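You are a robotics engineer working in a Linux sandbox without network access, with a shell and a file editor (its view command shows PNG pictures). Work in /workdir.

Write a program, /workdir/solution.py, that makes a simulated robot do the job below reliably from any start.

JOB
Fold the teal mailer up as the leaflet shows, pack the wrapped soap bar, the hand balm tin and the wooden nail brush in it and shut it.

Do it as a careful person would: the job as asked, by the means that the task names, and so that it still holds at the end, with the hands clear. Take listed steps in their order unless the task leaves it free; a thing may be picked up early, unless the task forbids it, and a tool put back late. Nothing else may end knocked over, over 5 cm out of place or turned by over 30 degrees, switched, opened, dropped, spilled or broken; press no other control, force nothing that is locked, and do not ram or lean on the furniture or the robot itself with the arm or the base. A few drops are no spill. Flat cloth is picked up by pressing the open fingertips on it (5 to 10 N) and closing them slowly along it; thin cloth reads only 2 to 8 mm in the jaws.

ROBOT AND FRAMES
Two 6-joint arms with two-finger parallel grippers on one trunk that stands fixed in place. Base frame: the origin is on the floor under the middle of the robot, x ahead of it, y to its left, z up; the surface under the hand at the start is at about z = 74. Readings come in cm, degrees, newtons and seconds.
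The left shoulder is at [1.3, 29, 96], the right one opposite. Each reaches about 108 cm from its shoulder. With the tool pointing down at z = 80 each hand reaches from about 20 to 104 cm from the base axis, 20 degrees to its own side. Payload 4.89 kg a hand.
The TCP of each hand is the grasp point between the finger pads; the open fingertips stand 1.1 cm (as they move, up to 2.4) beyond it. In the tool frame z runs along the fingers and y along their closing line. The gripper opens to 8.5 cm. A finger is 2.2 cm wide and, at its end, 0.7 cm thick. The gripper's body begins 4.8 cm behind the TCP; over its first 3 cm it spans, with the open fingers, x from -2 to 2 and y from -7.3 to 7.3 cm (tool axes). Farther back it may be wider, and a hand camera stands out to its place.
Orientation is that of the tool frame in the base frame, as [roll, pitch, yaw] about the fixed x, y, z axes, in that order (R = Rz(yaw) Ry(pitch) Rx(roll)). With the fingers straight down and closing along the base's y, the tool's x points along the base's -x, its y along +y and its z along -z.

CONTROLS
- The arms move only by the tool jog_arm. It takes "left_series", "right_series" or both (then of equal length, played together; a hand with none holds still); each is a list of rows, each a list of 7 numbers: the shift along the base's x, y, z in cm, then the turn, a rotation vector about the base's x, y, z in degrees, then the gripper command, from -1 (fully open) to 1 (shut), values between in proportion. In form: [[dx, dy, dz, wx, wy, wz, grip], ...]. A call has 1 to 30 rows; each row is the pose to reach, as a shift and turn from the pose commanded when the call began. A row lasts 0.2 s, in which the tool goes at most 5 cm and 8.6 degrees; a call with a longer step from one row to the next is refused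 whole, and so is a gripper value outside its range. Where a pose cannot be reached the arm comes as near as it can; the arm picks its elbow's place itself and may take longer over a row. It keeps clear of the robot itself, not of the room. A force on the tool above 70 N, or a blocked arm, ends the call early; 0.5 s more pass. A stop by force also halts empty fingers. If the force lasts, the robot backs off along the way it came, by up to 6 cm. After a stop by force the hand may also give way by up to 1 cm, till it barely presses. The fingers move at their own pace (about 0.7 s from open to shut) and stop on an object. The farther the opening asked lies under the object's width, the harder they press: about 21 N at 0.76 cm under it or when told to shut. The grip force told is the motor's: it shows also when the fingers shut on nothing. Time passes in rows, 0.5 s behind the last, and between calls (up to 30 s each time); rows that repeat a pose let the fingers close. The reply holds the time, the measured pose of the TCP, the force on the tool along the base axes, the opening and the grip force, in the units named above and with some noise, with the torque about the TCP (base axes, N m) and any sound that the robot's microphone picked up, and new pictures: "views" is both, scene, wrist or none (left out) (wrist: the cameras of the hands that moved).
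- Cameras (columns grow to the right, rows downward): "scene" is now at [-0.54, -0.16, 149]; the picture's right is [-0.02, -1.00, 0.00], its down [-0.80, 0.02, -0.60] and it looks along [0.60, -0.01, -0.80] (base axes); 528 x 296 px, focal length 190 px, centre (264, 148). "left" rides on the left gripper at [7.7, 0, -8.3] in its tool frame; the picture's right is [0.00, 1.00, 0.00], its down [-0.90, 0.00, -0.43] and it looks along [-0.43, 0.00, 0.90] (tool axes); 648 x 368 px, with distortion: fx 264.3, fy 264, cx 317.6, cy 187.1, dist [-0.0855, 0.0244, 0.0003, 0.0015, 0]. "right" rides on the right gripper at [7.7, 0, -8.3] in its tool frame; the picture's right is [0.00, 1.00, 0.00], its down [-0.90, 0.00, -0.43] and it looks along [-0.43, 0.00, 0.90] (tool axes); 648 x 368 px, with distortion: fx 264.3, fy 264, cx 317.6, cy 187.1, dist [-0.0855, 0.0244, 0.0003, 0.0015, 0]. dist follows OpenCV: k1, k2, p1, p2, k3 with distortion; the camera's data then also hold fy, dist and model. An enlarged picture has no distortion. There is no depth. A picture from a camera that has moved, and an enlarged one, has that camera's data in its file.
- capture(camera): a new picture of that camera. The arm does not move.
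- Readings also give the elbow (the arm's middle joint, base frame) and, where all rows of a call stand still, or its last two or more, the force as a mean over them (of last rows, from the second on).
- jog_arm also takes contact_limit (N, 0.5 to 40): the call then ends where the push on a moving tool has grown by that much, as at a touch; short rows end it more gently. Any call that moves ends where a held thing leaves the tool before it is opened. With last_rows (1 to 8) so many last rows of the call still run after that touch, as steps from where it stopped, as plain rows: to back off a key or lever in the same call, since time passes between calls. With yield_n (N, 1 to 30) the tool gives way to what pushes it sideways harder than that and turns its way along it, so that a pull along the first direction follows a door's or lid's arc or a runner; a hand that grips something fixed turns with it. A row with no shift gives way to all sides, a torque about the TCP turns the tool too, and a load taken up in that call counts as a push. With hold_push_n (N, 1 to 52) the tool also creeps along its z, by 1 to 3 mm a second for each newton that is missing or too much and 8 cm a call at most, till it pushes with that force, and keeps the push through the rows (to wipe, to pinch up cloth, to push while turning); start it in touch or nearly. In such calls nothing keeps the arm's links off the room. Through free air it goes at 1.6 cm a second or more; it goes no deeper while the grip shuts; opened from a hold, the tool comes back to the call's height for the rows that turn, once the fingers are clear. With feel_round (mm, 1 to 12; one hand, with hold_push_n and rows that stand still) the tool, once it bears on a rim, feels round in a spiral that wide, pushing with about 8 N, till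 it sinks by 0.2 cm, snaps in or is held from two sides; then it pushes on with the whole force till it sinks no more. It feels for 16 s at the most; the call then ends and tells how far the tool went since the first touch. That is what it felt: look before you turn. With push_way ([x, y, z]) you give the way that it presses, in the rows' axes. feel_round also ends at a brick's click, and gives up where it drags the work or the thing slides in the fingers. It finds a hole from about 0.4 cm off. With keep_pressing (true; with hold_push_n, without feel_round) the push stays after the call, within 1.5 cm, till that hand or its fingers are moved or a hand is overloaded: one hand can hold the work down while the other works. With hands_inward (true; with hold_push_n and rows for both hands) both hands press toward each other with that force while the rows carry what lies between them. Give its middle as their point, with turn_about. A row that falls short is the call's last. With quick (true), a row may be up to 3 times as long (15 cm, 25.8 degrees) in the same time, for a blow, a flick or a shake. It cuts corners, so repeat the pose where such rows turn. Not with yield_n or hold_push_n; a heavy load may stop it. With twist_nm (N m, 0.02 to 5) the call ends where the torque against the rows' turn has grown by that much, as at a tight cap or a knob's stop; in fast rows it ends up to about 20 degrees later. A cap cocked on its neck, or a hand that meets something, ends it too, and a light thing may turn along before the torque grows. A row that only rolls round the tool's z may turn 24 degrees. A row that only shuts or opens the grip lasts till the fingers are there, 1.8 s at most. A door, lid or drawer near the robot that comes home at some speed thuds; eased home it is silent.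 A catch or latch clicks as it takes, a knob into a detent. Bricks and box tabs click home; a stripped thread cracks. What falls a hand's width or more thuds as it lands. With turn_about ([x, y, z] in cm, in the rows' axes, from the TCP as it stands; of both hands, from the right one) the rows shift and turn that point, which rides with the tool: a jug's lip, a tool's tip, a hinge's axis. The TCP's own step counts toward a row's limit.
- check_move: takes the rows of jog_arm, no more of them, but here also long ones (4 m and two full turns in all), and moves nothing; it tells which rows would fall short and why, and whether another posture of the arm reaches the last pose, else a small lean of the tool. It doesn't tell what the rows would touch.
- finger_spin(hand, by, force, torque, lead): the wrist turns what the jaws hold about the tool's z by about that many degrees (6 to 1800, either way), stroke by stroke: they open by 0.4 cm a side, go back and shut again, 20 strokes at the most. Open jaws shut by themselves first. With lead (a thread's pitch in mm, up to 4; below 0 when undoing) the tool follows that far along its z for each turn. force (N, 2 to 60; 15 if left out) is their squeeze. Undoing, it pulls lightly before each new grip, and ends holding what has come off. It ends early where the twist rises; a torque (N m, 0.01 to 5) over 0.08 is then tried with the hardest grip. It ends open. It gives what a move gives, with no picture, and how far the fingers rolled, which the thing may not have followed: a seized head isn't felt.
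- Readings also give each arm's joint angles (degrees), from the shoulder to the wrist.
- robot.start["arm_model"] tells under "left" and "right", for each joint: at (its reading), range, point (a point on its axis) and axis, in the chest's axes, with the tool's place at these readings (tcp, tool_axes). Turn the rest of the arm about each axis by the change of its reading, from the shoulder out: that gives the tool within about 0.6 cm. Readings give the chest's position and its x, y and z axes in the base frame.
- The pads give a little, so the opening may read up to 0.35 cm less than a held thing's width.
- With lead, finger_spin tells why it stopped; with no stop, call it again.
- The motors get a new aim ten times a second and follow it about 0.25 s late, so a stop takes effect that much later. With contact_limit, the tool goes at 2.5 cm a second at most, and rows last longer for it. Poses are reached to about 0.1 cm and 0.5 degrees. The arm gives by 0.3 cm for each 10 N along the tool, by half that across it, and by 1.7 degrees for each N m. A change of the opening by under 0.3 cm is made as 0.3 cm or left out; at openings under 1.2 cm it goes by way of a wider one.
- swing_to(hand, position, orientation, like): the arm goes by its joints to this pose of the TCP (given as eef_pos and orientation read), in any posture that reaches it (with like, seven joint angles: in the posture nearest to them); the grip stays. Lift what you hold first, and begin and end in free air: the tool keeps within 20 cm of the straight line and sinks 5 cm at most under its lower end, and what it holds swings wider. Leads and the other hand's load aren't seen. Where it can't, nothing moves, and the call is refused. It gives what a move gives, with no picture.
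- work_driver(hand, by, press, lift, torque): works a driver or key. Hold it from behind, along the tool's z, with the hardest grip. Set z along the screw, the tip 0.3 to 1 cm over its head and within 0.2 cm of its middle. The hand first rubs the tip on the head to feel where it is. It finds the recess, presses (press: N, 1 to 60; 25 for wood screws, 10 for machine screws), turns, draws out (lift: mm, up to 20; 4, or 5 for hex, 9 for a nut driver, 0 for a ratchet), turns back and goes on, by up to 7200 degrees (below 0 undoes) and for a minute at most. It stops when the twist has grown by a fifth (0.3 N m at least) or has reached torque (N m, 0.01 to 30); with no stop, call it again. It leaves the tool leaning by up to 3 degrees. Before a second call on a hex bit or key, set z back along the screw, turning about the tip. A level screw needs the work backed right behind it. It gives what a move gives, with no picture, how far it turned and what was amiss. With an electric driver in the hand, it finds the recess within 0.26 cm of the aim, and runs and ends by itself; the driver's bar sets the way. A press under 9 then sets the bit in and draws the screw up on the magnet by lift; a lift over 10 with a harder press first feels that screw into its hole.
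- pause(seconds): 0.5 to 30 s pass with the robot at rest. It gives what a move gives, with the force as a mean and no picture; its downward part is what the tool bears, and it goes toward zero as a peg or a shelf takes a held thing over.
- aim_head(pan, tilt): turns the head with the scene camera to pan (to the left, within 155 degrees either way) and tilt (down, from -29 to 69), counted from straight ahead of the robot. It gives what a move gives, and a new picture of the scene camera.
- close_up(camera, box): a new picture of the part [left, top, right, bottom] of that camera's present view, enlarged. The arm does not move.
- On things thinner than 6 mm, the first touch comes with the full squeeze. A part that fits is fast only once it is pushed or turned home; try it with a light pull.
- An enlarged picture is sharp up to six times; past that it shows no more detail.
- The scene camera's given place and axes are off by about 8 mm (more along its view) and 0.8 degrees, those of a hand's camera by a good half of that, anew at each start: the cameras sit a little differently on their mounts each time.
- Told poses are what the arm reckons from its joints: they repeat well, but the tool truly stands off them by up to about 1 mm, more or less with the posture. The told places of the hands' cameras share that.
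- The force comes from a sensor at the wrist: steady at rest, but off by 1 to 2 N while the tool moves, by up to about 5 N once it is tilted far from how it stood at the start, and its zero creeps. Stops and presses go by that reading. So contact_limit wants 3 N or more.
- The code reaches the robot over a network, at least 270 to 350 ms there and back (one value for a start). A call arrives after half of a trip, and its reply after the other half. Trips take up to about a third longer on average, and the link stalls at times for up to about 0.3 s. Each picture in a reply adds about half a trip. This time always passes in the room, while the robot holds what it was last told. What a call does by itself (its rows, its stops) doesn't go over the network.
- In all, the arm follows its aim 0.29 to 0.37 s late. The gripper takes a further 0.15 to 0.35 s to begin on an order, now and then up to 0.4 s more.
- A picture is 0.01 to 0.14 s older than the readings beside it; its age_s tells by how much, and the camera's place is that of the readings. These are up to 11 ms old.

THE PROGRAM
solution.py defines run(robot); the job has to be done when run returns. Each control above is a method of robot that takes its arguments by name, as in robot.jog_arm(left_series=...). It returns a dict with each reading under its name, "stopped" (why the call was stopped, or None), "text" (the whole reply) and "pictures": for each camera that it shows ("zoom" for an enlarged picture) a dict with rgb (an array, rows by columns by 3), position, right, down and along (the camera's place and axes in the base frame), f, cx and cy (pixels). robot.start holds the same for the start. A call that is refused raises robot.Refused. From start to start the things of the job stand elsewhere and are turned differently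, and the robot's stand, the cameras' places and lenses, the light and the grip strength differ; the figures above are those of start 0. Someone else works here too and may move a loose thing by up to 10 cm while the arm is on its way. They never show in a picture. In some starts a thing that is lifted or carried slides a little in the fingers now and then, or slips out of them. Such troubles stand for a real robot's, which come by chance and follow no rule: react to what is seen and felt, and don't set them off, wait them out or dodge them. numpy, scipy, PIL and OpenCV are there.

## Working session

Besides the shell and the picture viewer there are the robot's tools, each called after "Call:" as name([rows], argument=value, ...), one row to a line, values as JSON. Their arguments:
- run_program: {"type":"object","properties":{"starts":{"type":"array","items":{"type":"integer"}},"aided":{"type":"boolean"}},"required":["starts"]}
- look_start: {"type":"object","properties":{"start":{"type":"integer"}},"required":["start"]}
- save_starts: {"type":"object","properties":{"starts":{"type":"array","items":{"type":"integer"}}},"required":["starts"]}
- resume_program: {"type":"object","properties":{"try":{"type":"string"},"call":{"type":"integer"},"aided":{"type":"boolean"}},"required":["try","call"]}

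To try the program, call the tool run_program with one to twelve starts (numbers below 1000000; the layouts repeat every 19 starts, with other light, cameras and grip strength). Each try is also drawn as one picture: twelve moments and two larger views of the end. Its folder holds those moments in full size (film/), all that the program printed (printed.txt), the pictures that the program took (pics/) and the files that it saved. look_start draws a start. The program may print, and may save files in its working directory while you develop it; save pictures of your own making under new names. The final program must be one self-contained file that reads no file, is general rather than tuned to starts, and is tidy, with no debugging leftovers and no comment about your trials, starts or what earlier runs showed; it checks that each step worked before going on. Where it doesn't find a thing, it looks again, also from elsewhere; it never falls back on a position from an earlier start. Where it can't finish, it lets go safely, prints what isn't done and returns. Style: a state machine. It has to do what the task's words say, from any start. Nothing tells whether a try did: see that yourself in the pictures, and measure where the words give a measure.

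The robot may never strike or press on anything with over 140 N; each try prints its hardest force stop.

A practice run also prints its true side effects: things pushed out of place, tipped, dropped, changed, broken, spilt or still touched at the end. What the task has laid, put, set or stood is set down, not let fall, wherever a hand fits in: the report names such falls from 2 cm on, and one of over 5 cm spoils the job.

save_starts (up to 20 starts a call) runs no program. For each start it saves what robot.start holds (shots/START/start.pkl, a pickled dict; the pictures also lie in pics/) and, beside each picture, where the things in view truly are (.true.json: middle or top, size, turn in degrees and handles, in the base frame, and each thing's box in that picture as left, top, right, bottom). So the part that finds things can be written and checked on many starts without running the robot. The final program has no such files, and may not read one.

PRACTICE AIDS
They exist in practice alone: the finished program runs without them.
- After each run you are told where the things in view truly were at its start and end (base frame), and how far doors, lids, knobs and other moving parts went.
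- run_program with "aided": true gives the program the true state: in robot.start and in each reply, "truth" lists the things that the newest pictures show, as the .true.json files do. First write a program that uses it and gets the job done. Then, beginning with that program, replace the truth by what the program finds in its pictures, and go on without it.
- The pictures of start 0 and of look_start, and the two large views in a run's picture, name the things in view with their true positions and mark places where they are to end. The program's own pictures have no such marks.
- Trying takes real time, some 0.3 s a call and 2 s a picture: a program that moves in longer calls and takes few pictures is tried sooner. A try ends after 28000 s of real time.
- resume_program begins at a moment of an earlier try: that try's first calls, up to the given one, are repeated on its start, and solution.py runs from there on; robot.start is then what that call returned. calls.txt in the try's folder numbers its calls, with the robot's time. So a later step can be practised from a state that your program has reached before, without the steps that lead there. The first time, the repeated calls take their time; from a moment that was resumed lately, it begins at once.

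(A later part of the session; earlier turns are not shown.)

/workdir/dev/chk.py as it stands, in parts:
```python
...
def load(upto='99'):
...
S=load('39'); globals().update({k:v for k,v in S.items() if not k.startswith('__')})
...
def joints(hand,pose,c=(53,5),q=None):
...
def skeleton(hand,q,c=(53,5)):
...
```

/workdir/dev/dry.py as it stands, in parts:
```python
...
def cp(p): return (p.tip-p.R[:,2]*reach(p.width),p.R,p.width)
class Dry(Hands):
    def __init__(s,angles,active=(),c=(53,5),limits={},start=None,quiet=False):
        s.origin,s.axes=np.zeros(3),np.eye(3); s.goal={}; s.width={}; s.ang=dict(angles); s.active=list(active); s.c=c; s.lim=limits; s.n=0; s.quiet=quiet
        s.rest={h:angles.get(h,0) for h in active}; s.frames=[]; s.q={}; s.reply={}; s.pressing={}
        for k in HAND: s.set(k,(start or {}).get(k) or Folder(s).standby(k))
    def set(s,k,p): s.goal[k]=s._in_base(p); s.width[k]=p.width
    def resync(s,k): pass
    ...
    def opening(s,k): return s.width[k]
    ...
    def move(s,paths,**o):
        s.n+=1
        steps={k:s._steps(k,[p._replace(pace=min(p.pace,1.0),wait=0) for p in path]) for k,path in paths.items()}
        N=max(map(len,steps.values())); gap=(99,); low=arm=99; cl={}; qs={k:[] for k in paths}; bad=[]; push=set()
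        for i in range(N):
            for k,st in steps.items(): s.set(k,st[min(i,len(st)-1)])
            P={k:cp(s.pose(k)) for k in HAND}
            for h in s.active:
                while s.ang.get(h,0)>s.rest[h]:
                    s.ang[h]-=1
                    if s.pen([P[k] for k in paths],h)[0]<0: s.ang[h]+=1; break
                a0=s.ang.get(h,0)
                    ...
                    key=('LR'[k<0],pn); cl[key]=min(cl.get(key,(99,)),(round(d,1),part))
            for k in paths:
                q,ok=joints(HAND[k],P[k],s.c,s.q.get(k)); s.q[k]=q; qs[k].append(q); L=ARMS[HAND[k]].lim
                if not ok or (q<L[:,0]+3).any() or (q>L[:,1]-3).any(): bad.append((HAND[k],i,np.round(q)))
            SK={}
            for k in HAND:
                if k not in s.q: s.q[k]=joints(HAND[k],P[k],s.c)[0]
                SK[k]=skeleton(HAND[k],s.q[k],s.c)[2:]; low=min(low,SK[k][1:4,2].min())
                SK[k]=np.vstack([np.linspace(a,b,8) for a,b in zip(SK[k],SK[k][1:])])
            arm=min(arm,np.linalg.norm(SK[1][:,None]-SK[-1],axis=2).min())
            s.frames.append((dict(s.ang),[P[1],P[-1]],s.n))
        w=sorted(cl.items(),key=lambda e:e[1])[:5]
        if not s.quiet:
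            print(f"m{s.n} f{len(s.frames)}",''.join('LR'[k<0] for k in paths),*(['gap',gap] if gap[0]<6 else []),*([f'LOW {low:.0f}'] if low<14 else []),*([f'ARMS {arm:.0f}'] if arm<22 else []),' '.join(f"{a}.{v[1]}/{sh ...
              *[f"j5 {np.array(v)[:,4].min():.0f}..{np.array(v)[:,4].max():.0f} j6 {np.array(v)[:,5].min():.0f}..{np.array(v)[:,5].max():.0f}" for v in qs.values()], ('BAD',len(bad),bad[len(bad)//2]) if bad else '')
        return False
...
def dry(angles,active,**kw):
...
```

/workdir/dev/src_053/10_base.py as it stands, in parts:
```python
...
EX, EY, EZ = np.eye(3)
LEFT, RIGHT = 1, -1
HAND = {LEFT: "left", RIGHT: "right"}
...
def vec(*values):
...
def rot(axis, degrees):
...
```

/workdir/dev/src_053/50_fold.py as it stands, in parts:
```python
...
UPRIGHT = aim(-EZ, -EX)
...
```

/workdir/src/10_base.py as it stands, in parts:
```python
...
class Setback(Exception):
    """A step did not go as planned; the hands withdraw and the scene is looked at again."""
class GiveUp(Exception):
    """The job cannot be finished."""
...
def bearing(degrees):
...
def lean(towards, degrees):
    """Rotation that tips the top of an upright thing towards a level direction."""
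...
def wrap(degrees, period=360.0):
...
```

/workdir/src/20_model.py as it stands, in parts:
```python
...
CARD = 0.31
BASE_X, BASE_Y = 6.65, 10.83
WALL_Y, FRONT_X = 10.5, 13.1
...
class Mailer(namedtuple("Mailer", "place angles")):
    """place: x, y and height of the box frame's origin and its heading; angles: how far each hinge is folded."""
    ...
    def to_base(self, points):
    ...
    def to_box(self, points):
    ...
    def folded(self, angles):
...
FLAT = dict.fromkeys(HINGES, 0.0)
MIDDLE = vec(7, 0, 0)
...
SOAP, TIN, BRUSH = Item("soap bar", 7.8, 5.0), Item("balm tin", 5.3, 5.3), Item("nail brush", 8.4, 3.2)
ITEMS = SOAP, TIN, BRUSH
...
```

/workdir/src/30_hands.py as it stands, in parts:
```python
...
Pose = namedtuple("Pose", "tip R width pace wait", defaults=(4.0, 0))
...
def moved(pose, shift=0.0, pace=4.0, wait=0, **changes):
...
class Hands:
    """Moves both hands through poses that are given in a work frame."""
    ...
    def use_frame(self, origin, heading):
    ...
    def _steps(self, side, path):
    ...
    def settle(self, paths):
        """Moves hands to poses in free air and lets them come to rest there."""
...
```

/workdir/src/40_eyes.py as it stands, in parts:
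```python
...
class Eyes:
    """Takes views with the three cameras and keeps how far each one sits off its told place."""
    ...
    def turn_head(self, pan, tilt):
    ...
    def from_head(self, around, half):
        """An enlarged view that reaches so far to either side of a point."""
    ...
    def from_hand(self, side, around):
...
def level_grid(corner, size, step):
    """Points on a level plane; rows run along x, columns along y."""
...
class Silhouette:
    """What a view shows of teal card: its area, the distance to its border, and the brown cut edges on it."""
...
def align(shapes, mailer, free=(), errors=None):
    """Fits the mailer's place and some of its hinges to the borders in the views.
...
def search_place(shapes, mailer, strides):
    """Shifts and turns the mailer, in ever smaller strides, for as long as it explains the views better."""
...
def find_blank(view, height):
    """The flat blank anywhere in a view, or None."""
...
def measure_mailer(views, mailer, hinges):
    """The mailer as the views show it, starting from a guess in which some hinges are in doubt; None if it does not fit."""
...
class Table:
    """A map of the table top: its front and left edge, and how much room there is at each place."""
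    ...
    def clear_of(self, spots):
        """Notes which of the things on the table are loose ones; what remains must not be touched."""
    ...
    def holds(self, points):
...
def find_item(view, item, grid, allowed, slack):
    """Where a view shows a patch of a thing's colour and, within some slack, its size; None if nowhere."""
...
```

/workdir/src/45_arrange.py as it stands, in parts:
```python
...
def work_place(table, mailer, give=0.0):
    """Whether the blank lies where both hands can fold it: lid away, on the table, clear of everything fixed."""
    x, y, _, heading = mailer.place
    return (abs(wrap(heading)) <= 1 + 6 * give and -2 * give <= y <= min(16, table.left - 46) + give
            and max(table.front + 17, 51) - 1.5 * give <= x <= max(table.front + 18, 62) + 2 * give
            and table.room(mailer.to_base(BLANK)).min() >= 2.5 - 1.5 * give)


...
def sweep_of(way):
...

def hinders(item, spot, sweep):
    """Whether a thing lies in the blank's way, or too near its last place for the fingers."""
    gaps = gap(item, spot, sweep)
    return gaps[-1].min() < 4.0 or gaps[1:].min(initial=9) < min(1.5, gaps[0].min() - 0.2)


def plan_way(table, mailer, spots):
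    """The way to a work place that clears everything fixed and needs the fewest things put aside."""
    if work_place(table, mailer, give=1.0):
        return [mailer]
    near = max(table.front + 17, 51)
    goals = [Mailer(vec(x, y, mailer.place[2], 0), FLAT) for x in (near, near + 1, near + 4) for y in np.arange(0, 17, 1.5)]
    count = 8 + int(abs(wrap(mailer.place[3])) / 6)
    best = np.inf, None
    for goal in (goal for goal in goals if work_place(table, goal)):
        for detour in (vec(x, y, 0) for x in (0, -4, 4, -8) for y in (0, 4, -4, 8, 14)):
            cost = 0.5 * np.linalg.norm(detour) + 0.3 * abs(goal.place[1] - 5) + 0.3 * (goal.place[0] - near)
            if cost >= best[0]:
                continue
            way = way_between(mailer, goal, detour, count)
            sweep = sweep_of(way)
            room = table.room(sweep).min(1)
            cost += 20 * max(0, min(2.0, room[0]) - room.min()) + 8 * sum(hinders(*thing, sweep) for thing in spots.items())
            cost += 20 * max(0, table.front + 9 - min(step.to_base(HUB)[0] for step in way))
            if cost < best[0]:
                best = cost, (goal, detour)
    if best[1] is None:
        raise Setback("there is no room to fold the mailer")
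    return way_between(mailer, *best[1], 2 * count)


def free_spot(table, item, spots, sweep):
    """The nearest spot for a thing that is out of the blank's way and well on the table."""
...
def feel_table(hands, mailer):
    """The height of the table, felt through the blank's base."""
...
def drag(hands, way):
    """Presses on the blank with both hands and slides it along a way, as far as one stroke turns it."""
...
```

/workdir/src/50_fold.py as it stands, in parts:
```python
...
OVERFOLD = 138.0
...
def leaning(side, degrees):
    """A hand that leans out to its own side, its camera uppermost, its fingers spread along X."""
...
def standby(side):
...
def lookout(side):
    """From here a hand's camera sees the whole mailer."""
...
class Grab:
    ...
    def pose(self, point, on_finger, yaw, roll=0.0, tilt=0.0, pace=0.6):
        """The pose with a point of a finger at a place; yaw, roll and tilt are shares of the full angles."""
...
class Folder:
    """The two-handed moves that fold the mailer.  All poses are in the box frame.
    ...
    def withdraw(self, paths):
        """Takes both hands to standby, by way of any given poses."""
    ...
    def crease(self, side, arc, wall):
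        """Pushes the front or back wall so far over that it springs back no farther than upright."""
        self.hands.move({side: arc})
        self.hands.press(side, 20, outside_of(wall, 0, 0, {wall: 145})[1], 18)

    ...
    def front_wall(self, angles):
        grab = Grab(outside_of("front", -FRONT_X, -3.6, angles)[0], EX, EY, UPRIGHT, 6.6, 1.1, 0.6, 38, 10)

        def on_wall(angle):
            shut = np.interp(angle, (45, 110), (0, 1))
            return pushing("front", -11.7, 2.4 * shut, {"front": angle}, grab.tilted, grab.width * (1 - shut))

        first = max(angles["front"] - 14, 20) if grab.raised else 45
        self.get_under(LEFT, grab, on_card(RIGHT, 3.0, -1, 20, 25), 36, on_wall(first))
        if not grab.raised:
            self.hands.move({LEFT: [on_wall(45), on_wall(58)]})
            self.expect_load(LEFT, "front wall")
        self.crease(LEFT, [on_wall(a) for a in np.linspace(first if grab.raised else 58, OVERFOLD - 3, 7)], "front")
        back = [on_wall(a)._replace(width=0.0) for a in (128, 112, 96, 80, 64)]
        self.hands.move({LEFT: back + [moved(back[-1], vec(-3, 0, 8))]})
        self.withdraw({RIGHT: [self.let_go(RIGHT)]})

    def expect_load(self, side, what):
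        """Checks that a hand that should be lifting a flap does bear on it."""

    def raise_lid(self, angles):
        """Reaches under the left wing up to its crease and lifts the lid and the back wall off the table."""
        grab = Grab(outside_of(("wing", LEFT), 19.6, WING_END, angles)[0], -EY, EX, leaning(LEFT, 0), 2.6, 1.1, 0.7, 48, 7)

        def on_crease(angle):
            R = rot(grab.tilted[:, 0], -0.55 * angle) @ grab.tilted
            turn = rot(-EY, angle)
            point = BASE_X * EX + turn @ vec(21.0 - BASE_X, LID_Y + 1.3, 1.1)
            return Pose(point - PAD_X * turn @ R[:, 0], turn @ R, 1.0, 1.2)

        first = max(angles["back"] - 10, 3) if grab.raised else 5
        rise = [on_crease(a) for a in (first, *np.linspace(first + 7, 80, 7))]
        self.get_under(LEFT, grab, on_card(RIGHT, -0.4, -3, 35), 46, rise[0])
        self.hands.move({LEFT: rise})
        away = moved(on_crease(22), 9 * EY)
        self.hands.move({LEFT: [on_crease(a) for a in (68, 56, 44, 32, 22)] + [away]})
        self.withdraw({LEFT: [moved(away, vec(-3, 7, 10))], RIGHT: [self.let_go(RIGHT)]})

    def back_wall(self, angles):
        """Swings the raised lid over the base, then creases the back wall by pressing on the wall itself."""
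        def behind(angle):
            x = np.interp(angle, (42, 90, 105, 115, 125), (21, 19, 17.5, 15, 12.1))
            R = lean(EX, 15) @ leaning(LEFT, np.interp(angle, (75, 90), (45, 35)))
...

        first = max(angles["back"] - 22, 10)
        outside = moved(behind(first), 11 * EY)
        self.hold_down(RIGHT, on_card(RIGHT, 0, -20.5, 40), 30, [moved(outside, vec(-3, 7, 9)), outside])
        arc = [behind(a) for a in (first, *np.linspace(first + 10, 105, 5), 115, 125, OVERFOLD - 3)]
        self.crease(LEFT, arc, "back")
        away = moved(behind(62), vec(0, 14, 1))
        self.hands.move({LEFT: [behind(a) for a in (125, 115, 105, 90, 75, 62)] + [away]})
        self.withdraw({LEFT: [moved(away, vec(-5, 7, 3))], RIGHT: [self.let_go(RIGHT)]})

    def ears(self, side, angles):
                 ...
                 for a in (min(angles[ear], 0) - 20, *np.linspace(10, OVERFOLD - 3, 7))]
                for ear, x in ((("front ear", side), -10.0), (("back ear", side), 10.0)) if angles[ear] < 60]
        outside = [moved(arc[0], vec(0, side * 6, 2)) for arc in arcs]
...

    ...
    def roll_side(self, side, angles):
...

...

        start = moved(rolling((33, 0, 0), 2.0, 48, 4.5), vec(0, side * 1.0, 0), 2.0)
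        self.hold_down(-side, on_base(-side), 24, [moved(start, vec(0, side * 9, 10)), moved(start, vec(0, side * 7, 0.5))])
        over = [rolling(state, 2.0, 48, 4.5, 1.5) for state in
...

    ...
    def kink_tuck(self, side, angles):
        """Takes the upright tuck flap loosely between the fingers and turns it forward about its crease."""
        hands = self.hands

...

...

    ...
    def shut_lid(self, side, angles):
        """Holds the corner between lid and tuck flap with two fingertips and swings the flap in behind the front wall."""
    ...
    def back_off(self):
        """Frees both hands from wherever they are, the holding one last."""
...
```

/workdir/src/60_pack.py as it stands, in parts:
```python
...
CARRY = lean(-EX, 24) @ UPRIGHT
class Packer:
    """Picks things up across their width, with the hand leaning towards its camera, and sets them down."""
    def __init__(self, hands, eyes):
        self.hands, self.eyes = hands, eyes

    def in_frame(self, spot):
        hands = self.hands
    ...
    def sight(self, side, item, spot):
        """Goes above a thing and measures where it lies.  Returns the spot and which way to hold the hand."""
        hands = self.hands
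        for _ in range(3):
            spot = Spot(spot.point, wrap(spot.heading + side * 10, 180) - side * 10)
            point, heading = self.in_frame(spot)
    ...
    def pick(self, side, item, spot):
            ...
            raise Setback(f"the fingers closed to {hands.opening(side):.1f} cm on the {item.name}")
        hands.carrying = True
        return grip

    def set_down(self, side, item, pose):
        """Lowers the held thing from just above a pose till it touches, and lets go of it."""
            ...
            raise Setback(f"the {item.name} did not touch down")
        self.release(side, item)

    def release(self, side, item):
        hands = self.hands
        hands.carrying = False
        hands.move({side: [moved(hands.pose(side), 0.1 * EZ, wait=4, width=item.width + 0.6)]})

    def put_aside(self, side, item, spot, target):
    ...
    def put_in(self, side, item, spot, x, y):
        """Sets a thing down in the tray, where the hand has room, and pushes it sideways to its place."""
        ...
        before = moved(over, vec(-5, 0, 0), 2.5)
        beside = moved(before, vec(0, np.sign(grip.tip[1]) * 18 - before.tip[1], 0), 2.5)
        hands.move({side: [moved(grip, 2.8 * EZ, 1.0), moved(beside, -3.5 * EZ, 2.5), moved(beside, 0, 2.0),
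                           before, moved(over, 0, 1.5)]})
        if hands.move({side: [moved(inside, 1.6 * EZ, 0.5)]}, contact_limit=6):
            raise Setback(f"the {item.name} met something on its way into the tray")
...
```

```bash
cd /workdir; python3 - <<'E'
def sub(fn,a,b,n=1):
    s=open(fn).read(); assert s.count(a)>=1,(fn,a); open(fn,'w').write(s.replace(a,b) if n==0 else s.replace(a,b,n))
sub('src/50_fold.py','''        if not grab.raised:
            self.hands.move({LEFT: [on_wall(45), on_wall(58)]})
            self.expect_load(LEFT, "front wall")
        self.crease(LEFT, [on_wall(a) for a in np.linspace(first if grab.raised else 58, OVERFOLD - 3, 7)], "front")
''','''        self.crease(LEFT, [on_wall(a) for a in np.linspace(first, OVERFOLD - 3, 8)], "front")
''')
sub('src/50_fold.py','''    def expect_load(self, side, what):
        """Checks that a hand that should be lifting a flap does bear on it."""

''','')
sub('src/60_pack.py','''        beside = moved(before, vec(0, np.sign(grip.tip[1]) * 18 - before.tip[1], 0), 2.5)
        hands.move({side: [moved(grip, 2.8 * EZ, 1.0), moved(beside, -3.5 * EZ, 2.5), moved(beside, 0, 2.0),
                           before, moved(over, 0, 1.5)]})
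''','''        beside = moved(before, vec(0, np.sign(grip.tip[1]) * 20 - before.tip[1], 0), 2.5)
        hands.move({side: [moved(grip, 2.8 * EZ, 1.0), moved(grip, 2.8 * EZ, R=CARRY), moved(beside, -4.5 * EZ, 2.5),
                           moved(beside, 0, 2.0), before, moved(over, 0, 1.5)]})
''')
sub('src/60_pack.py','wrap(spot.heading + side * 10, 180) - side * 10','wrap(spot.heading + side * 25, 180) - side * 25')
sub('src/60_pack.py','''Returns the spot and which way to hold the hand."""''','''Its heading is counted so that the camera keeps off the mailer."""''')
sub('src/60_pack.py','''        self.hands, self.eyes = hands, eyes
''','''        self.hands, self.eyes = hands, eyes
        self.held = None
''')
sub('src/60_pack.py','''        hands.carrying = True
        return grip
''','''        hands.carrying = True
        self.held = side, item, grip
        return grip
''')
sub('src/60_pack.py','''        self.release(side, item)

    def release(self, side, item):
        hands = self.hands
        hands.carrying = False
        hands.move({side: [moved(hands.pose(side), 0.1 * EZ, wait=4, width=item.width + 0.6)]})
''','''        hands.carrying, self.held = False, None
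        hands.move({side: [moved(hands.pose(side), 0.1 * EZ, wait=4, width=item.width + 0.6)]})

    def put_back(self):
        """After a setback, returns a thing that is still in the fingers to where it was taken from."""
        hands = self.hands
        side, item, grip = self.held
        hands.carrying, self.held = False, None
        if hands.opening(side) > item.width - 0.8:
            hands.resync(side)
            up = moved(hands.pose(side), pace=1.5)
            up = up._replace(tip=vec(min(up.tip[0], -1.3), up.tip[1], 9.0) if abs(up.tip[1]) < 16 else up.tip + EZ)
            hands.move({side: [up, moved(up, vec(-5, 0, 0), 2.0), grip._replace(tip=vec(*grip.tip[:2], up.tip[2]), pace=2.5),
                               moved(grip, 1.5 * EZ, 1.0)]})
            self.set_down(side, item, grip)
''')
E
cat > src/70_job.py <<'E'


# ---------------------------------------------------------------- the job

TABLE_HEIGHT = 74.0


class Job:
    """The state machine.  Each state does one thing and returns the state that follows."""

    def __init__(self, robot):
        self.hands = Hands(robot)
        self.eyes = Eyes(self.hands)
        self.folder = Folder(self.hands)
        self.packer = Packer(self.hands, self.eyes)
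        self.attempts = Counter()
        self.height = None
        self.table = None
        self.mailer = None
        self.calibrated_at = None
        self.arranged = False
        self.doubted = ()
        self.spots = {}
        self.clicks = Counter()
        self.pressed = set()
        self.placed = set()
        self.packed = False

    def run(self):
        state = self.survey
        while state:
            try:
                state = state()
            except Setback as setback:
                print(f"setback: {setback}")
                state = self.recover
            except GiveUp as reason:
                self.stop(reason)
                return

    def attempt(self, what, most):
        self.attempts[what] += 1
        if self.attempts[what] > most:
            raise GiveUp(f"{what} failed {most} times")

    # ------------------------------------------------------------ before folding

    def survey(self):
        """Finds the flat blank, the table's edges and the things to pack."""
        self.attempt("laying the blank ready", 16)
        height = self.height or TABLE_HEIGHT
        self.stand_aside()
        for pan in (0, 30, -30):
            self.eyes.turn_head(pan, 50)
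            view = self.eyes.from_head(65 * bearing(pan) + height * EZ, 88)
            blank = find_blank(view, height)
            if blank:
                break
        else:
            raise Setback("the mailer is not in sight")
        self.mailer, _ = align([Silhouette(view)], blank)
        if self.height is None:
            return self.gauge
        if self.calibrated_at is None:
            return self.calibrate
        self.table = Table(view, self.mailer)
        self.spots = self.loose_things([view], ITEMS)
        if len(self.spots) < len(ITEMS):
            self.spots = {**self.loose_things(self.hand_views(), ITEMS), **self.spots}
        self.table.clear_of(self.spots)
        return self.arrange

    def gauge(self):
        self.height = feel_table(self.hands, self.mailer)
        self.mailer = Mailer(vec(*self.mailer.place[:2], self.height, self.mailer.place[3]), FLAT)
        return self.calibrate

    def calibrate(self):
        """Looks at the flat blank from several sides to learn how each camera sits on its mount."""
        x, y, z = self.mailer.to_base(MIDDLE)
        self.hands.use_frame(vec(min(x - 7, 64), y, z), 0)
        self.hands.settle({side: [Pose(vec(2, side * 19, 33), UPRIGHT, 0.0)] for side in HAND})
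        views = self.hand_views()
        self.hands.settle({side: [lookout(side)] for side in HAND})
        shapes = [Silhouette(view) for view in views + self.mailer_views()]
        errors = dict(self.eyes.errors)
        mailer, share = align(shapes, search_place(shapes, self.mailer, (4, 1.5, 0.5)), errors=errors)
        if share < 0.8:
            self.arranged = False
            raise Setback("the views of the blank do not agree")
        self.mailer, self.eyes.errors, self.calibrated_at = mailer, errors, mailer.place
        return self.inspect if self.arranged else self.survey

    def arrange(self):
        """Slides the blank to where it can be folded, first putting aside what lies in its way."""
        way = plan_way(self.table, self.mailer, self.spots)
        if self.clear_away(sweep_of(way)):
            return self.survey
        if len(way) > 1:
            print("sliding the blank")
            drag(self.hands, way)
            return self.survey
        self.arranged = True
        return self.calibrate if np.abs(self.mailer.place - self.calibrated_at).max() > 3 else self.inspect

    def clear_away(self, sweep, near=4.0):
        """Puts aside one thing that hinders the blank.  Tells whether there was one."""
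        for item, spot in self.spots.items():
            if hinders(item, spot, sweep, near):
                self.attempt(f"putting the {item.name} aside", 5)
                print(f"putting the {item.name} aside")
                target = free_spot(self.table, item, self.spots, sweep)
                self.packer.put_aside(self.hand_for(spot), item, spot, target)
                self.spots[item] = target
                return True
        return False

    # ------------------------------------------------------------ looking

    def stand_aside(self, x=42.0):
        self.hands.use_frame((self.height or TABLE_HEIGHT) * EZ, 0)
        self.hands.settle({side: [Pose(vec(x, side * 34 + 3, 31), UPRIGHT, 0.0)] for side in HAND})

    def hand_for(self, spot):
        return LEFT if spot.point[1] > self.mailer.place[1] else RIGHT

    def hand_views(self):
        return [self.eyes.from_hand(side, self.mailer.place[:3]) for side in HAND]

    def mailer_views(self):
        return self.hand_views() + [self.eyes.from_head(self.mailer.to_base(vec(5, 0, 6)), 38)]

    def loose_things(self, views, items):
        """Where the views show these things on the table."""
        grid = level_grid(self.table.grid[0, 0], (100, 180), 0.25)
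        on_table = self.table.holds(grid)
        if self.locked():
            on_table &= np.any(np.abs(self.mailer.to_box(grid)[..., :2]) > (BASE_X, BASE_Y), -1)
        found = ((item, find_item(view, item, grid, on_table, 2.2)) for view in views for item in items)
        return {item: spot for item, spot in found if spot}

    def inspect(self):
        """Measures where the mailer stands and how far each hinge is folded, and picks what to do next."""
        self.enter_box_frame()
        shift = vec(*[(0, 0), (-5, 3), (3, -3)][self.attempts["making out the mailer"] % 3], 0)
        self.hands.settle({side: [moved(lookout(side), shift * (1, side, 0))] for side in HAND})
        views = self.mailer_views()
        seen = measure_mailer(views, self.mailer, self.doubted)
        if seen is None:
            self.attempt("making out the mailer", 8)
            return self.inspect
        self.mailer, self.doubted = seen, ()
        self.enter_box_frame()
        if not self.locked():
            self.spots.update(self.loose_things(views, ITEMS))
            if self.clear_away(sweep_of([self.mailer]), 2.0):
                return self.inspect
        if self.packed:
            return self.shut
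        return self.fold if self.next_fold() else self.peek

    def enter_box_frame(self):
        self.hands.use_frame(self.mailer.place[:3], self.mailer.place[3])

    # ------------------------------------------------------------ folding

    def locked(self):
        """The sides whose tabs have clicked home and whose wall has stayed upright."""
        return [side for side in HAND if self.clicks[side] >= 2 and self.mailer.angles["outer", side] > 82]

    def next_fold(self):
        """The first step of the leaflet that is still to do: its name, its move, its side and the angles it should leave."""
        angles, folder = self.mailer.angles, self.folder

        def lacks(hinge, name, good, least):
            return angles[hinge] < max(good - 2 * self.attempts[name], least)

        def ears_out(wall):
            return max(angles[wall + " ear", side] for side in HAND) < 40

        def with_ears(wall):
            return {wall: 87, **{(wall + " ear", side): -14 for side in HAND}}

        if ears_out("front") and lacks("front", "front wall", 86, 78):
            return "front wall", folder.front_wall, (), with_ears("front")
        if angles["back"] < 25:
            return "lid's raising", folder.raise_lid, (), {"back": 44, ("wing", LEFT): 22}
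        if ears_out("back") and lacks("back", "back wall", 86, 78):
            return "back wall", folder.back_wall, (), with_ears("back")
        loose = [side for side in HAND if side not in self.locked()]
        for side in loose:
            ears = ("front ear", side), ("back ear", side)
            if angles["outer", side] < 20 and min(angles[ear] for ear in ears) < 60:
                return f"{HAND[side]} ears", folder.ears, (side,), {ear: max(angles[ear], 76) for ear in ears}
        for side in loose:
            if angles["outer", side] < 38:
                return f"{HAND[side]} outer wall", folder.side_wall, (side,), {("outer", side): 51}
        for side in loose:
            rolled = {("outer", side): 90, ("front ear", side): 90, ("back ear", side): 90}
            if side not in self.pressed and angles["outer", side] > 80 and angles["top", side] + angles["inner", side] > 150:
                return f"{HAND[side]} tabs", folder.press_home, (side,), {**rolled, ("top", side): 93, ("inner", side): 86}
            return f"{HAND[side]} inner wall", folder.roll_side, (side,), {**rolled, ("top", side): 73, ("inner", side): 106}
        for side in HAND:
            if lacks(("wing", side), f"{HAND[side]} wing", 90, 85):
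                return f"{HAND[side]} wing", folder.wing, (side,), {("wing", side): 98}
        if angles["tuck"] < 22:
            return "tuck flap's kink", folder.kink_tuck, (LEFT,), {"tuck": 36}
        if lacks("tuck", "tuck flap", 63, 52):
            return "tuck flap", folder.fold_tuck, (LEFT,), {"tuck": 70}
        return None

    def fold(self):
        name, move, sides, expected = self.next_fold()
        self.attempt(name, 6)
        print(f"folding: {name}")
        angles, clicks = self.mailer.angles, self.hands.clicks
        self.folder.withdraw({})
        self.mailer, self.doubted = self.mailer.folded(expected), list(expected)
        self.pressed = set(sides) if move == self.folder.press_home else set()
        try:
            move(*sides, angles)
        finally:
            if move in (self.folder.roll_side, self.folder.press_home):
                self.clicks[sides[0]] += self.hands.clicks - clicks
        return self.inspect

    # ------------------------------------------------------------ packing and shutting

    def peek(self):
        """Looks into the tray to see what is in it."""
        self.hands.settle({LEFT: [Pose(vec(-3, 2, 29), UPRIGHT, 0.0)], RIGHT: [standby(RIGHT)]})
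        view = self.eyes.from_hand(LEFT, self.mailer.place[:3])
        grid = level_grid(self.mailer.place[:3] + vec(-14, -14, CARD), (28, 28), 0.125)
        inside = np.all(np.abs(self.mailer.to_box(grid)[..., :2]) < (BASE_X, WALL_Y), -1)
        self.inside = {item: spot for item in ITEMS if (spot := find_item(view, item, grid, inside, 1.8))}
        return self.pack

    def search(self, item):
        """Looks for a thing on the table, from several places if need be."""
        for x in (42, 62):
            self.stand_aside(x)
            head = self.eyes.from_head(vec(65, 0, self.height), 88)
            found = self.loose_things([head], [item]) or self.loose_things(self.hand_views(), [item])
            if found:
                return found[item]
        return None

    def pack(self):
        """Packs the next thing: the soap and the tin along the side walls, the brush between them."""
        for item, x, side in ((SOAP, 0.4, LEFT), (TIN, -1.9, RIGHT), (BRUSH, 0.4, 0)):
            if item in self.inside:
                continue
            spot = self.search(item)
            if spot is None and item in self.placed:
                continue
            self.attempt(f"packing the {item.name}", 6)
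            if spot is None:
                raise Setback(f"the {item.name} is not in sight")
            print(f"packing the {item.name}")
            wing = self.mailer.angles["wing", side or LEFT]
            y = side * (min(8.5, 9.2 - 5.5 * np.sin(np.radians(wing - 90))) - item.width / 2)
            self.enter_box_frame()
            self.packer.put_in(self.hand_for(spot), item, spot, x, y)
            self.placed.add(item)
            return self.inspect
        self.packed = True
        return self.inspect

    def shut(self):
        angles = self.mailer.angles
        if angles["back"] + angles["lid"] > 172:
            return self.finish
        self.attempt("shutting the lid", 5)
        print("shutting the lid")
        self.folder.withdraw({})
        self.mailer, self.doubted = self.mailer.folded({"lid": 90, "tuck": 90}), ["lid", "tuck"]
        self.folder.shut_lid(LEFT, angles)
        return self.inspect

    def finish(self):
        self.stand_aside()
        print("done: the mailer is folded, packed and shut")

    # ------------------------------------------------------------ when something goes wrong

    def let_go(self):
        if self.packer.held:
            self.packer.put_back()
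        self.folder.back_off()

    def recover(self):
        self.attempt("getting over setbacks", 30)
        self.let_go()
        return self.inspect if self.arranged else self.survey

    def stop(self, reason):
        """Lets go of everything and tells what is not done."""
        try:
            self.let_go()
            self.stand_aside()
        except Setback as setback:
            print(f"the hands could not be taken away: {setback}")
        undone = ["the lid is not shut"] + [f"the {item.name} is not packed" for item in ITEMS if item not in self.placed]
        if not self.packed and (not self.arranged or self.next_fold()):
            undone.append("the mailer is not folded")
        print(f"stopped, as {reason}: " + "; ".join(reversed(undone)))


def run(robot):
    Job(robot).run()
E
python3 - <<'E'
def sub(fn,a,b,n=1):
    s=open(fn).read(); assert s.count(a)>=1,(fn,a); open(fn,'w').write(s.replace(a,b) if n==0 else s.replace(a,b,n))
sub('/workdir/src/45_arrange.py','def hinders(item, spot, sweep):','def hinders(item, spot, sweep, near=4.0):')
sub('/workdir/src/45_arrange.py','gaps[-1].min() < 4.0','gaps[-1].min() < near')
sub('/workdir/src/70_job.py','''        self.placed = set()
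''','''        self.placed = set()
        self.inside = {}
''')
sub('/workdir/dev/dry.py','Folder(s).standby(k)','standby(k)')
sub('/workdir/dev/dry.py','''                SK[k]=np.vstack(''','''                ymax=max(ymax,(SK[k][:4,1]+[6,6,6,5]).max()+s.c[1]); SK[k]=np.vstack(''')
sub('/workdir/dev/dry.py','low=arm=99;','low=arm=99; ymax=0;')
sub('/workdir/dev/dry.py','''*([f'ARMS''','''*([f'Y {ymax:.0f}'] if ymax>62 else []),*([f'ARMS''')
sub('/workdir/dev/dry.py','''*[f"j5 {np.array(v)[:,4].min():.0f}..{np.array(v)[:,4].max():.0f} j6 {np.array(v)[:,5].min():.0f}..{np.array(v)[:,5].max():.0f}" for v in qs.values()]''','''*[f"j5 {np.array(v)[:,4].min():.0f}..{np.array(v)[:,4].max():.0f} j6 {np.array(v)[:,5].min():.0f}..{np.array(v)[:,5].max():.0f}" for v in qs.values() if np.array(v)[:,4].min()<20 or np.array(v)[:,4].max()>160 or np.abs(np.array(v)[:,5]).max()>160]''')
E
cat > dev/t3.py <<'E'
from dry import *
def go(name,an,active,side=(),limits={},**k):
    print('==',name,side); H=Dry({**FLAT,**an},active,limits=limits,**k); F=Folder(H); gu=F.get_under
    def g(s,grab,*a):
        gu(s,grab,*a)
        if not grab.raised: H.ang[active[0]]=14; H.move({s:[H.pose(s)]})
    F.get_under=g; getattr(F,name)(*side,dict(H.ang)); return H
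if __name__=='__main__':
    an={}
    go('front_wall',an,['front']); go('front_wall',{'front':80},['front'])
    an={'front':87,('front ear',1):-14,('front ear',-1):-14,('wing',1):22}
    go('raise_lid',{**an,'back':12},['back']); go('back_wall',{**an,'back':44},['back'],limits={'back':148})
E
cd dev; time python3 t3.py
```

```text
== front_wall ()
m1 f42 RL  | front=0(0) 
m2 f43 L  | front=0(0) 
m3 f46 L  | front=0(0) 
m4 f61 L  | front=0(0) 
m5 f62 L  | front=32(32) backing follower pad 
m6 f78 L gap (5.56, 'follower', 'pad')  | front=134(134) follower pad 
m7 f96 L  | front=76(134) 
m8 f99 R  | front=76(134) 
m9 f137 LR  | front=76(134) 
== front_wall ()
m1 f42 RL  | front=80(80) 
m2 f50 L  | front=80(80) 
m3 f58 L gap (5.56, 'follower', 'pad')  | front=134(134) follower pad 
m4 f76 L  | front=80(134) 
m5 f79 R  | front=80(134) 
m6 f117 LR  | front=80(134) 
== raise_lid ()
m1 f42 RL LOW 12 R.coupler/front=1.0 | back=12(12) 
m2 f50 L LOW 12 L.spring/wingL=-0.0 R.coupler/front=0.8 | back=19(19) spring 
m3 f71 L LOW 12 L.spring/wingL=-0.1 R.coupler/lid=0.3 R.coupler/front=0.8 R.coupler/back=0.9 R.driver/wingR=1.3 | back=92(92) spring 
m4 f99 L L.spring/wingL=0.0 R.coupler/front=0.8 R.coupler/lid=0.8 R.coupler/back=1.2 | back=51(92) 
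m5 f102 R R.coupler/front=1.4 | back=51(92) 
m6 f139 LR Y 66  | back=51(92) 
== back_wall ()
m1 f37 RL Y 67 R.pad/innerR=0.3 | back=44(44) 
m2 f79 L L.coupler/wingL=-0.1 L.coupler/lid=0.0 R.pad/innerR=0.1 L.coupler/tuck=0.2 | back=135(135) backing follower coupler pad 
m3 f114 L Y 62 L.coupler/lid=0.0 L.coupler/wingL=0.1 R.pad/innerR=0.1 L.coupler/tuck=0.2 | back=77(135) 
m4 f117 R Y 62 R.pad/innerR=0.9 | back=77(135) 
m5 f143 LR Y 68  | back=77(135) 
real	0m24.371s
user	0m24.335s
sys	0m0.067s
```

```bash
cd /workdir/dev; cat > t8.py <<'E'
from dry import *
def sk(tag,p,c=(52,4.5),hand='left'):
    q,ok=joints(hand,cp(p),c); S=skeleton(hand,q,c)+[*c,74]; print(tag,ok,q.round(),*S[1:].round())
sk('standby',standby(1)); sk('look',lookout(1)); sk('aside',Pose(vec(42,37,31),UPRIGHT,0),(0,0))
sk('side48',Pose(vec(0,24.5,2),leaning(1,48),0)); sk('side0',Pose(vec(0,26,1),leaning(1,0),0)); sk('wing',Pose(vec(8,22,15),rot(EZ,-12)@leaning(1,52),0))
sk('ears',Pose(vec(-8,21,5),lean(-EX,20)@lean(EY,45)@UPRIGHT,0)); sk('roll',Pose(vec(0,30,12),lean(EY,48)@lean(-EX,10)@UPRIGHT,0))
sk('back',Pose(vec(17,26,14),lean(EX,15)@leaning(1,45),0))
for h in(-115,-60,0,65): sk(f'pick{h}',Pose(vec(48,41,1),rot(EZ,h)@CARRY,0),(0,0))
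import pickle; print(pickle.load(open('/workdir/shots/13/start.pkl','rb'))['arm_model']['left'])
E
python3 t8.py
```

```text
standby True [ -4.  -8. 125. 116.  90.  -4.] [ 7. 28. 96.] [  0.  41. 138.] [ 35.  43. 121.] [ 36.  31. 121.] [ 46.  31. 111.] [ 46.  32. 110.]
look True [  3.  -3. 100.  98.  84. -87.] [ 5. 28. 96.] [  4.  41. 138.] [ 43.  39. 133.] [ 42.  27. 133.] [ 52.  25. 124.] [ 52.  25. 123.]
aside True [-14. -21. 117.  96.  90. -14.] [ 9. 29. 96.] [ -9.  38. 136.] [ 29.  47. 132.] [ 32.  35. 132.] [ 42.  37. 122.] [ 42.  37. 121.]
side48 True [-25.  27. 129. 130.  48.  55.] [12. 30. 96.] [ 24.  50. 134.] [38. 56. 98.] [44. 45. 98.] [52. 41. 87.] [52. 41. 87.]
side0 True [ -2.  22. 128. 150.  90.  88.] [ 7. 28. 96.] [ 22.  42. 135.] [ 41.  43. 102.] [ 42.  30. 102.] [52. 30. 92.] [52. 31. 91.]
wing True [-18.  24. 103.  95.  47.  47.] [10. 29. 96.] [ 23.  47. 135.] [ 52.  56. 111.] [ 56.  44. 111.] [63. 39. 99.] [63. 39. 99.]
ears True [-29.  15. 153. 157.  43. -43.] [13. 30. 96.] [ 16.  47. 137.] [23. 51. 99.] [29. 40. 99.] [40. 37. 90.] [40. 37. 90.]
roll True [-34.  10. 132. 119.  45. -39.] [14. 31. 96.] [ 12.  45. 138.] [ 33.  59. 107.] [ 40.  49. 107.] [49. 47. 97.] [49. 47. 97.]
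back True [-17.  35.  85.  91.  52.  68.] [10. 29. 96.] [ 29.  49. 131.] [ 62.  59. 111.] [ 66.  47. 111.] [72. 42. 99.] [72. 42. 99.]
pick-115 True [ -27.   21.  127.  128.   76. -145.] [12. 30. 96.] [ 20.  48. 136.] [ 38.  58. 103.] [ 44.  47. 103.] [51. 47. 90.] [51. 47. 90.]
pick-60 True [-34.  17. 144. 159.  66. -94.] [14. 31. 96.] [ 17.  48. 137.] [ 27.  55. 100.] [ 34.  45. 100.] [45. 47. 90.] [45. 47. 90.]
pick0 True [-24.  24. 154. 200.  81. -22.] [12. 29. 96.] [ 22.  48. 135.] [24. 49. 96.] [29. 37. 96.] [41. 41. 90.] [41. 41. 90.]
pick65 True [ -4.  23. 142. 177. 111.  59.] [ 7. 28. 96.] [ 23.  42. 135.] [33. 43. 97.] [34. 31. 97.] [45. 35. 90.] [45. 35. 90.]
{'at': [0.88, 15.71, 0.0, 97.39, 113.09, 90.04, 0.91], 'range': [[-170.0, 170.0], [-95.0, 112.0], [0.0, 0.0], [2.0, 164.0], [-66.0, 273.0], [-170.0, 170.0], [-175.0, 175.0]], 'point': [[6.0, 42.0, 0.0], [5.79, 28.2, 0.0], [5.79, 28.2, 0.0], [17.5, 41.12, 40.91], [53.55, 40.57, 25.53], [53.35, 27.87, 25.53], [63.35, 27.72, 15.53]], 'axis': [[0.0, 0.0, -1.0], [0.0153, 0.9999, 0.0], [0.0, 0.0, 0.0], [0.0153, 0.9999, 0.0], [-0.0153, -0.9999, 0.0], [0.9999, -0.0153, -0.0002], [0.0002, -0.0006, 1.0]], 'slides': [False, False, False, False, False, False, False], 'tcp': [63.35, 27.73, 1.32], 'tool_axes': [[-1.0, -0.0005, 0.0002], [-0.0005, 1.0, 0.0006], [-0.0002, 0.0006, -1.0]]}
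```

```bash
cd /workdir; python3 - <<'E'
def sub(fn,a,b,n=1):
    s=open(fn).read(); assert s.count(a)>=1,(fn,a); open(fn,'w').write(s.replace(a,b) if n==0 else s.replace(a,b,n))
sub('src/45_arrange.py','-2 * give <= y <= min(16, table.left - 46) + give','-2 - 2 * give <= y <= min(16, table.left - 54) + 1.5 * give')
sub('src/45_arrange.py','np.arange(0, 17, 1.5)','np.arange(-2, 17, 1.5)')
sub('src/45_arrange.py','abs(goal.place[1] - 5)','abs(goal.place[1] - 2.5)')
sub('src/50_fold.py','[moved(outside, vec(-3, 7, 9)), outside]','[moved(outside, vec(-6, 4, 8)), outside]')
sub('src/50_fold.py','away = moved(behind(62), vec(0, 14, 1))','away = moved(behind(62), vec(0, 12, 1))')
sub('src/50_fold.py','[moved(away, vec(-5, 7, 3))]','[moved(away, vec(-7, 4, 3))]')
sub('src/50_fold.py','[moved(away, vec(-3, 7, 10))]','[moved(away, vec(-4, 4, 10))]')
sub('src/50_fold.py','[moved(start, vec(0, side * 9, 10)), moved','[moved(start, vec(0, side * 7, 8)), moved')
E
cd dev; python3 v3.py | cut -c1-150; cat > t9.py <<'E'
from t3 import *
# reach / joint limits only, at the corners of the work area
class K(Dry):
    def move(s,paths,**o):
        steps={k:s._steps(k,[p._replace(wait=0) for p in path]) for k,path in paths.items()}
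        for i in range(max(map(len,steps.values()))):
            for k,st in steps.items():
                s.set(k,st[min(i,len(st)-1)]); p,R,w=cp(s.pose(k)); T=rot(EZ,s.hd)
                q,ok=joints(HAND[k],(T@p,T@R,w),s.c,s.q.get(k)); s.q[k]=q; L=ARMS[HAND[k]].lim; S=skeleton(HAND[k],q,s.c)
                s.low=min(s.low,S[3:6,2].min()); s.y=max(s.y,S[:,1].max()); s.elb=max(s.elb,q[2]); s.el0=min(s.el0,q[2]); s.j5=min(s.j5,min(q[4],180-q[4])); s.j6=max(s.j6,abs(q[5]))
                if not ok or (q<L[:,0]+2).any() or (q>L[:,1]-2).any(): s.bad.append((HAND[k],q.round()))
        return False
tray={'front':89,'back':89}
for s in(1,-1): tray.update({('outer',s):90,('top',s):90,('inner',s):90,('front ear',s):90,('back ear',s):90})
up={'front':87,'back':87}
steps=[('front_wall',(),{}),('raise_lid',(),{}),('back_wall',(),{'back':44})]+[(n,(s,),a) for n,a in(('ears',up),('side_wall',up),('roll_side',up),('press_home',tray),('wing',tray)) for s in(1,-1)]+[('kink_tuck',(1,),tray),('fold_tuck',(1,),{**tray,'tuck':36}),('shut_lid',(1,),{**tray,'tuck':70})]
for n,sd,an in steps:
    out=[]
    for c,hd in(((49.5,-4),7),((49.5,-4),-7),((49.5,8),7),((49.5,8),-7),((64,-4),-7),((70,17),7),((70,17),-7)):
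        H=K({**FLAT,**an},c=c); H.hd=hd; H.low=H.el0=H.j5=99; H.y=H.elb=H.j6=0; H.bad=[]
        getattr(Folder(H),n)(*sd,H.ang); out.append((H.low,H.y,H.el0,H.elb,H.j5,H.j6))
        if H.bad: print('   BAD',n,sd,c,hd,len(H.bad),H.bad[len(H.bad)//2])
    o=np.array(out); print(n,sd,f'low {o[:,0].min():.0f} Y {o[:,1].round()} elbow {o[:,2].min():.0f}..{o[:,3].max():.0f} j5 {o[:,4].min():.0f} j6 {o[:,5].max():.0f}')
E
time python3 t9.py
```

```text
0 3 [56.77 -5.79 74.   22.43] -> [52.5  1.  74.   0. ] 22 [('soap bar', array([45. , 34.5]))] 6.5 [0.13 0.02]
1 3 [66.03  5.96 74.   -5.13] -> [62.5  5.5 74.  -0. ] 16 [('soap bar', array([54., 42.]))] 2.6 [0.18 0.02]
2 3 [69.37  2.   74.   60.53] -> [63.5  1.  74.   0. ] 36 [('balm tin', array([ 57., -33.]))] 7.7 [0.3  0.02]
3 3 [45.55 -2.46 74.   -4.91] -> [51. -2. 74. -0.] 16 [] 2.3 [0.02 0.  ]
4 3 [ 58.52  10.23  74.   -26.45] -> [56.5  5.5 74.   0. ] 24 [('nail brush', array([ 70.5, -22.5]))] 2.1 [0.36 0.01]
5 3 [  67.22   -4.37   74.   -110.73] -> [57.5 -2.  74.  -0. ] 52 [] 2.9 [0.59 0.01]
6 3 [64.72 14.98 74.   13.55] -> [55.5  5.5 74.  -0. ] 20 [('nail brush', array([ 46.5, -27. ]))] 2.7 [0.26 0.02]
7 3 [ 66.01   9.81  74.   124.84] -> [63.5 13.  74.   0. ] 56 [('nail brush', array([ 81., -18.]))] 6.0 [0.38 0.02]
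8 3 [ 68.43  13.35  74.   -60.48] -> [62.   8.5 74.   0. ] 36 [] 2.6 [0.09 0.01]
9 3 [48.89 -6.84 74.   11.68] -> [52.5  2.5 74.   0. ] 18 [('soap bar', array([70.5, 30. ]))] 6.4 [0.22 0.02]
10 3 [47.4  -6.53 74.   11.04] -> [53.   2.5 74.  -0. ] 18 [('soap bar', array([51., 39.]))] 3.3 [0.22 0.02]
11 3 [ 76.74  30.03  74.   -75.82] -> [67. 16. 74.  0.] 40 [] 2.9 [0.05 0.01]
12 3 [53.94  4.1  74.    3.07] -> [53.94  4.1  74.    3.07] 1 [('soap bar', array([45., 39.])), ('nail brush', array([ 46.5, -31.5]))] 2.8 [0.01 0.02]
13 3 [57.07 -2.86 74.   18.91] -> [59.   2.5 74.  -0. ] 22 [] 3.0 [0.01 0.  ]
14 3 [64.06 13.15 74.   50.98] -> [60.5 10.  74.   0. ] 32 [] 7.8 [0.47 0.01]
15 3 [ 58.62   1.84  74.   -28.11] -> [59.5  4.  74.   0. ] 24 [('soap bar', array([51. , 40.5]))] 2.9 [0.2  0.01]
16 3 [58.39 14.06 74.   13.59] -> [59.   8.5 74.   0. ] 20 [('balm tin', array([ 54. , -25.5]))] 3.1 [0.15 0.02]
17 3 [ 52.07   3.6   74.   -59.12] -> [52.5  2.5 74.   0. ] 34 [] 2.9 [0.02 0.01]
18 3 [ 47.32  -4.13  74.   -21.72] -> [51.   2.5 74.   0. ] 22 [('soap bar', array([43.5, 37.5]))] 2.7 [0.17 0.02]
   BAD front_wall () (70, 17) 7 29 ('right', array([ 23.,  86.,  -9.,  60.,  64., 107.]))
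   BAD front_wall () (70, 17) -7 1 ('right', array([ 20.,  80.,   1.,  68.,  61., 119.]))
front_wall () low 14 Y [47. 46. 37. 38. 46. 36. 37.] elbow -80..151 j5 56 j6 122
   BAD raise_lid () (64, -4) -7 68 ('left', array([  6., 127., -97.,  54.,  57.,  52.]))
   BAD raise_lid () (70, 17) -7 68 ('left', array([-12., 123., -93.,  42.,  52.,  30.]))
raise_lid () low 12 Y [55. 53. 53. 51. 53. 53. 51.] elbow -99..136 j5 42 j6 126
   BAD back_wall () (70, 17) -7 10 ('left', array([-14.,  81.,  11.,  61.,  53.,  66.]))
back_wall () low 14 Y [56. 53. 54. 51. 53. 54. 51.] elbow 0..142 j5 43 j6 113
   BAD ears (1,) (49.5, -4) 7 13 ('left', array([-12.,  34., 165., 214.,  44.,  -6.]))
   BAD ears (1,) (49.5, 8) 7 16 ('left', array([-43.,   1., 167., 149.,  44., -52.]))
ears (1,) low 14 Y [51. 51. 47. 48. 52. 47. 48.] elbow 60..168 j5 42 j6 82
   BAD ears (-1,) (49.5, -4) -7 16 ('right', array([-33.,  12., 168., 171.,  42., -39.]))
ears (-1,) low 14 Y [47. 46. 37. 38. 46. 36. 37.] elbow 73..168 j5 42 j6 98
side_wall (1,) low 12 Y [55. 57. 52. 54. 58. 53. 55.] elbow 58..145 j5 42 j6 110
side_wall (-1,) low 12 Y [47. 46. 37. 38. 46. 36. 37.] elbow 68..145 j5 41 j6 120
roll_side (1,) low 14 Y [54. 56. 49. 53. 57. 51. 54.] elbow 58..152 j5 41 j6 81
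roll_side (-1,) low 14 Y [47. 46. 37. 38. 46. 36. 37.] elbow 66..152 j5 41 j6 97
press_home (1,) low 24 Y [47. 46. 37. 38. 46. 36. 37.] elbow 80..132 j5 84 j6 37
press_home (-1,) low 24 Y [47. 46. 37. 38. 46. 36. 37.] elbow 66..132 j5 83 j6 40
wing (1,) low 17 Y [54. 53. 51. 51. 54. 52. 51.] elbow 33..132 j5 38 j6 90
wing (-1,) low 17 Y [47. 46. 37. 38. 46. 36. 37.] elbow 34..132 j5 38 j6 104
kink_tuck (1,) low 20 Y [49. 48. 37. 39. 46. 36. 38.] elbow 58..146 j5 60 j6 123
fold_tuck (1,) low 21 Y [47. 46. 37. 38. 46. 36. 37.] elbow 72..139 j5 60 j6 107
shut_lid (1,) low 21 Y [47. 46. 37. 38. 46. 36. 37.] elbow 51..141 j5 60 j6 139
real	0m8.310s
user	0m8.431s
sys	0m0.031s
```

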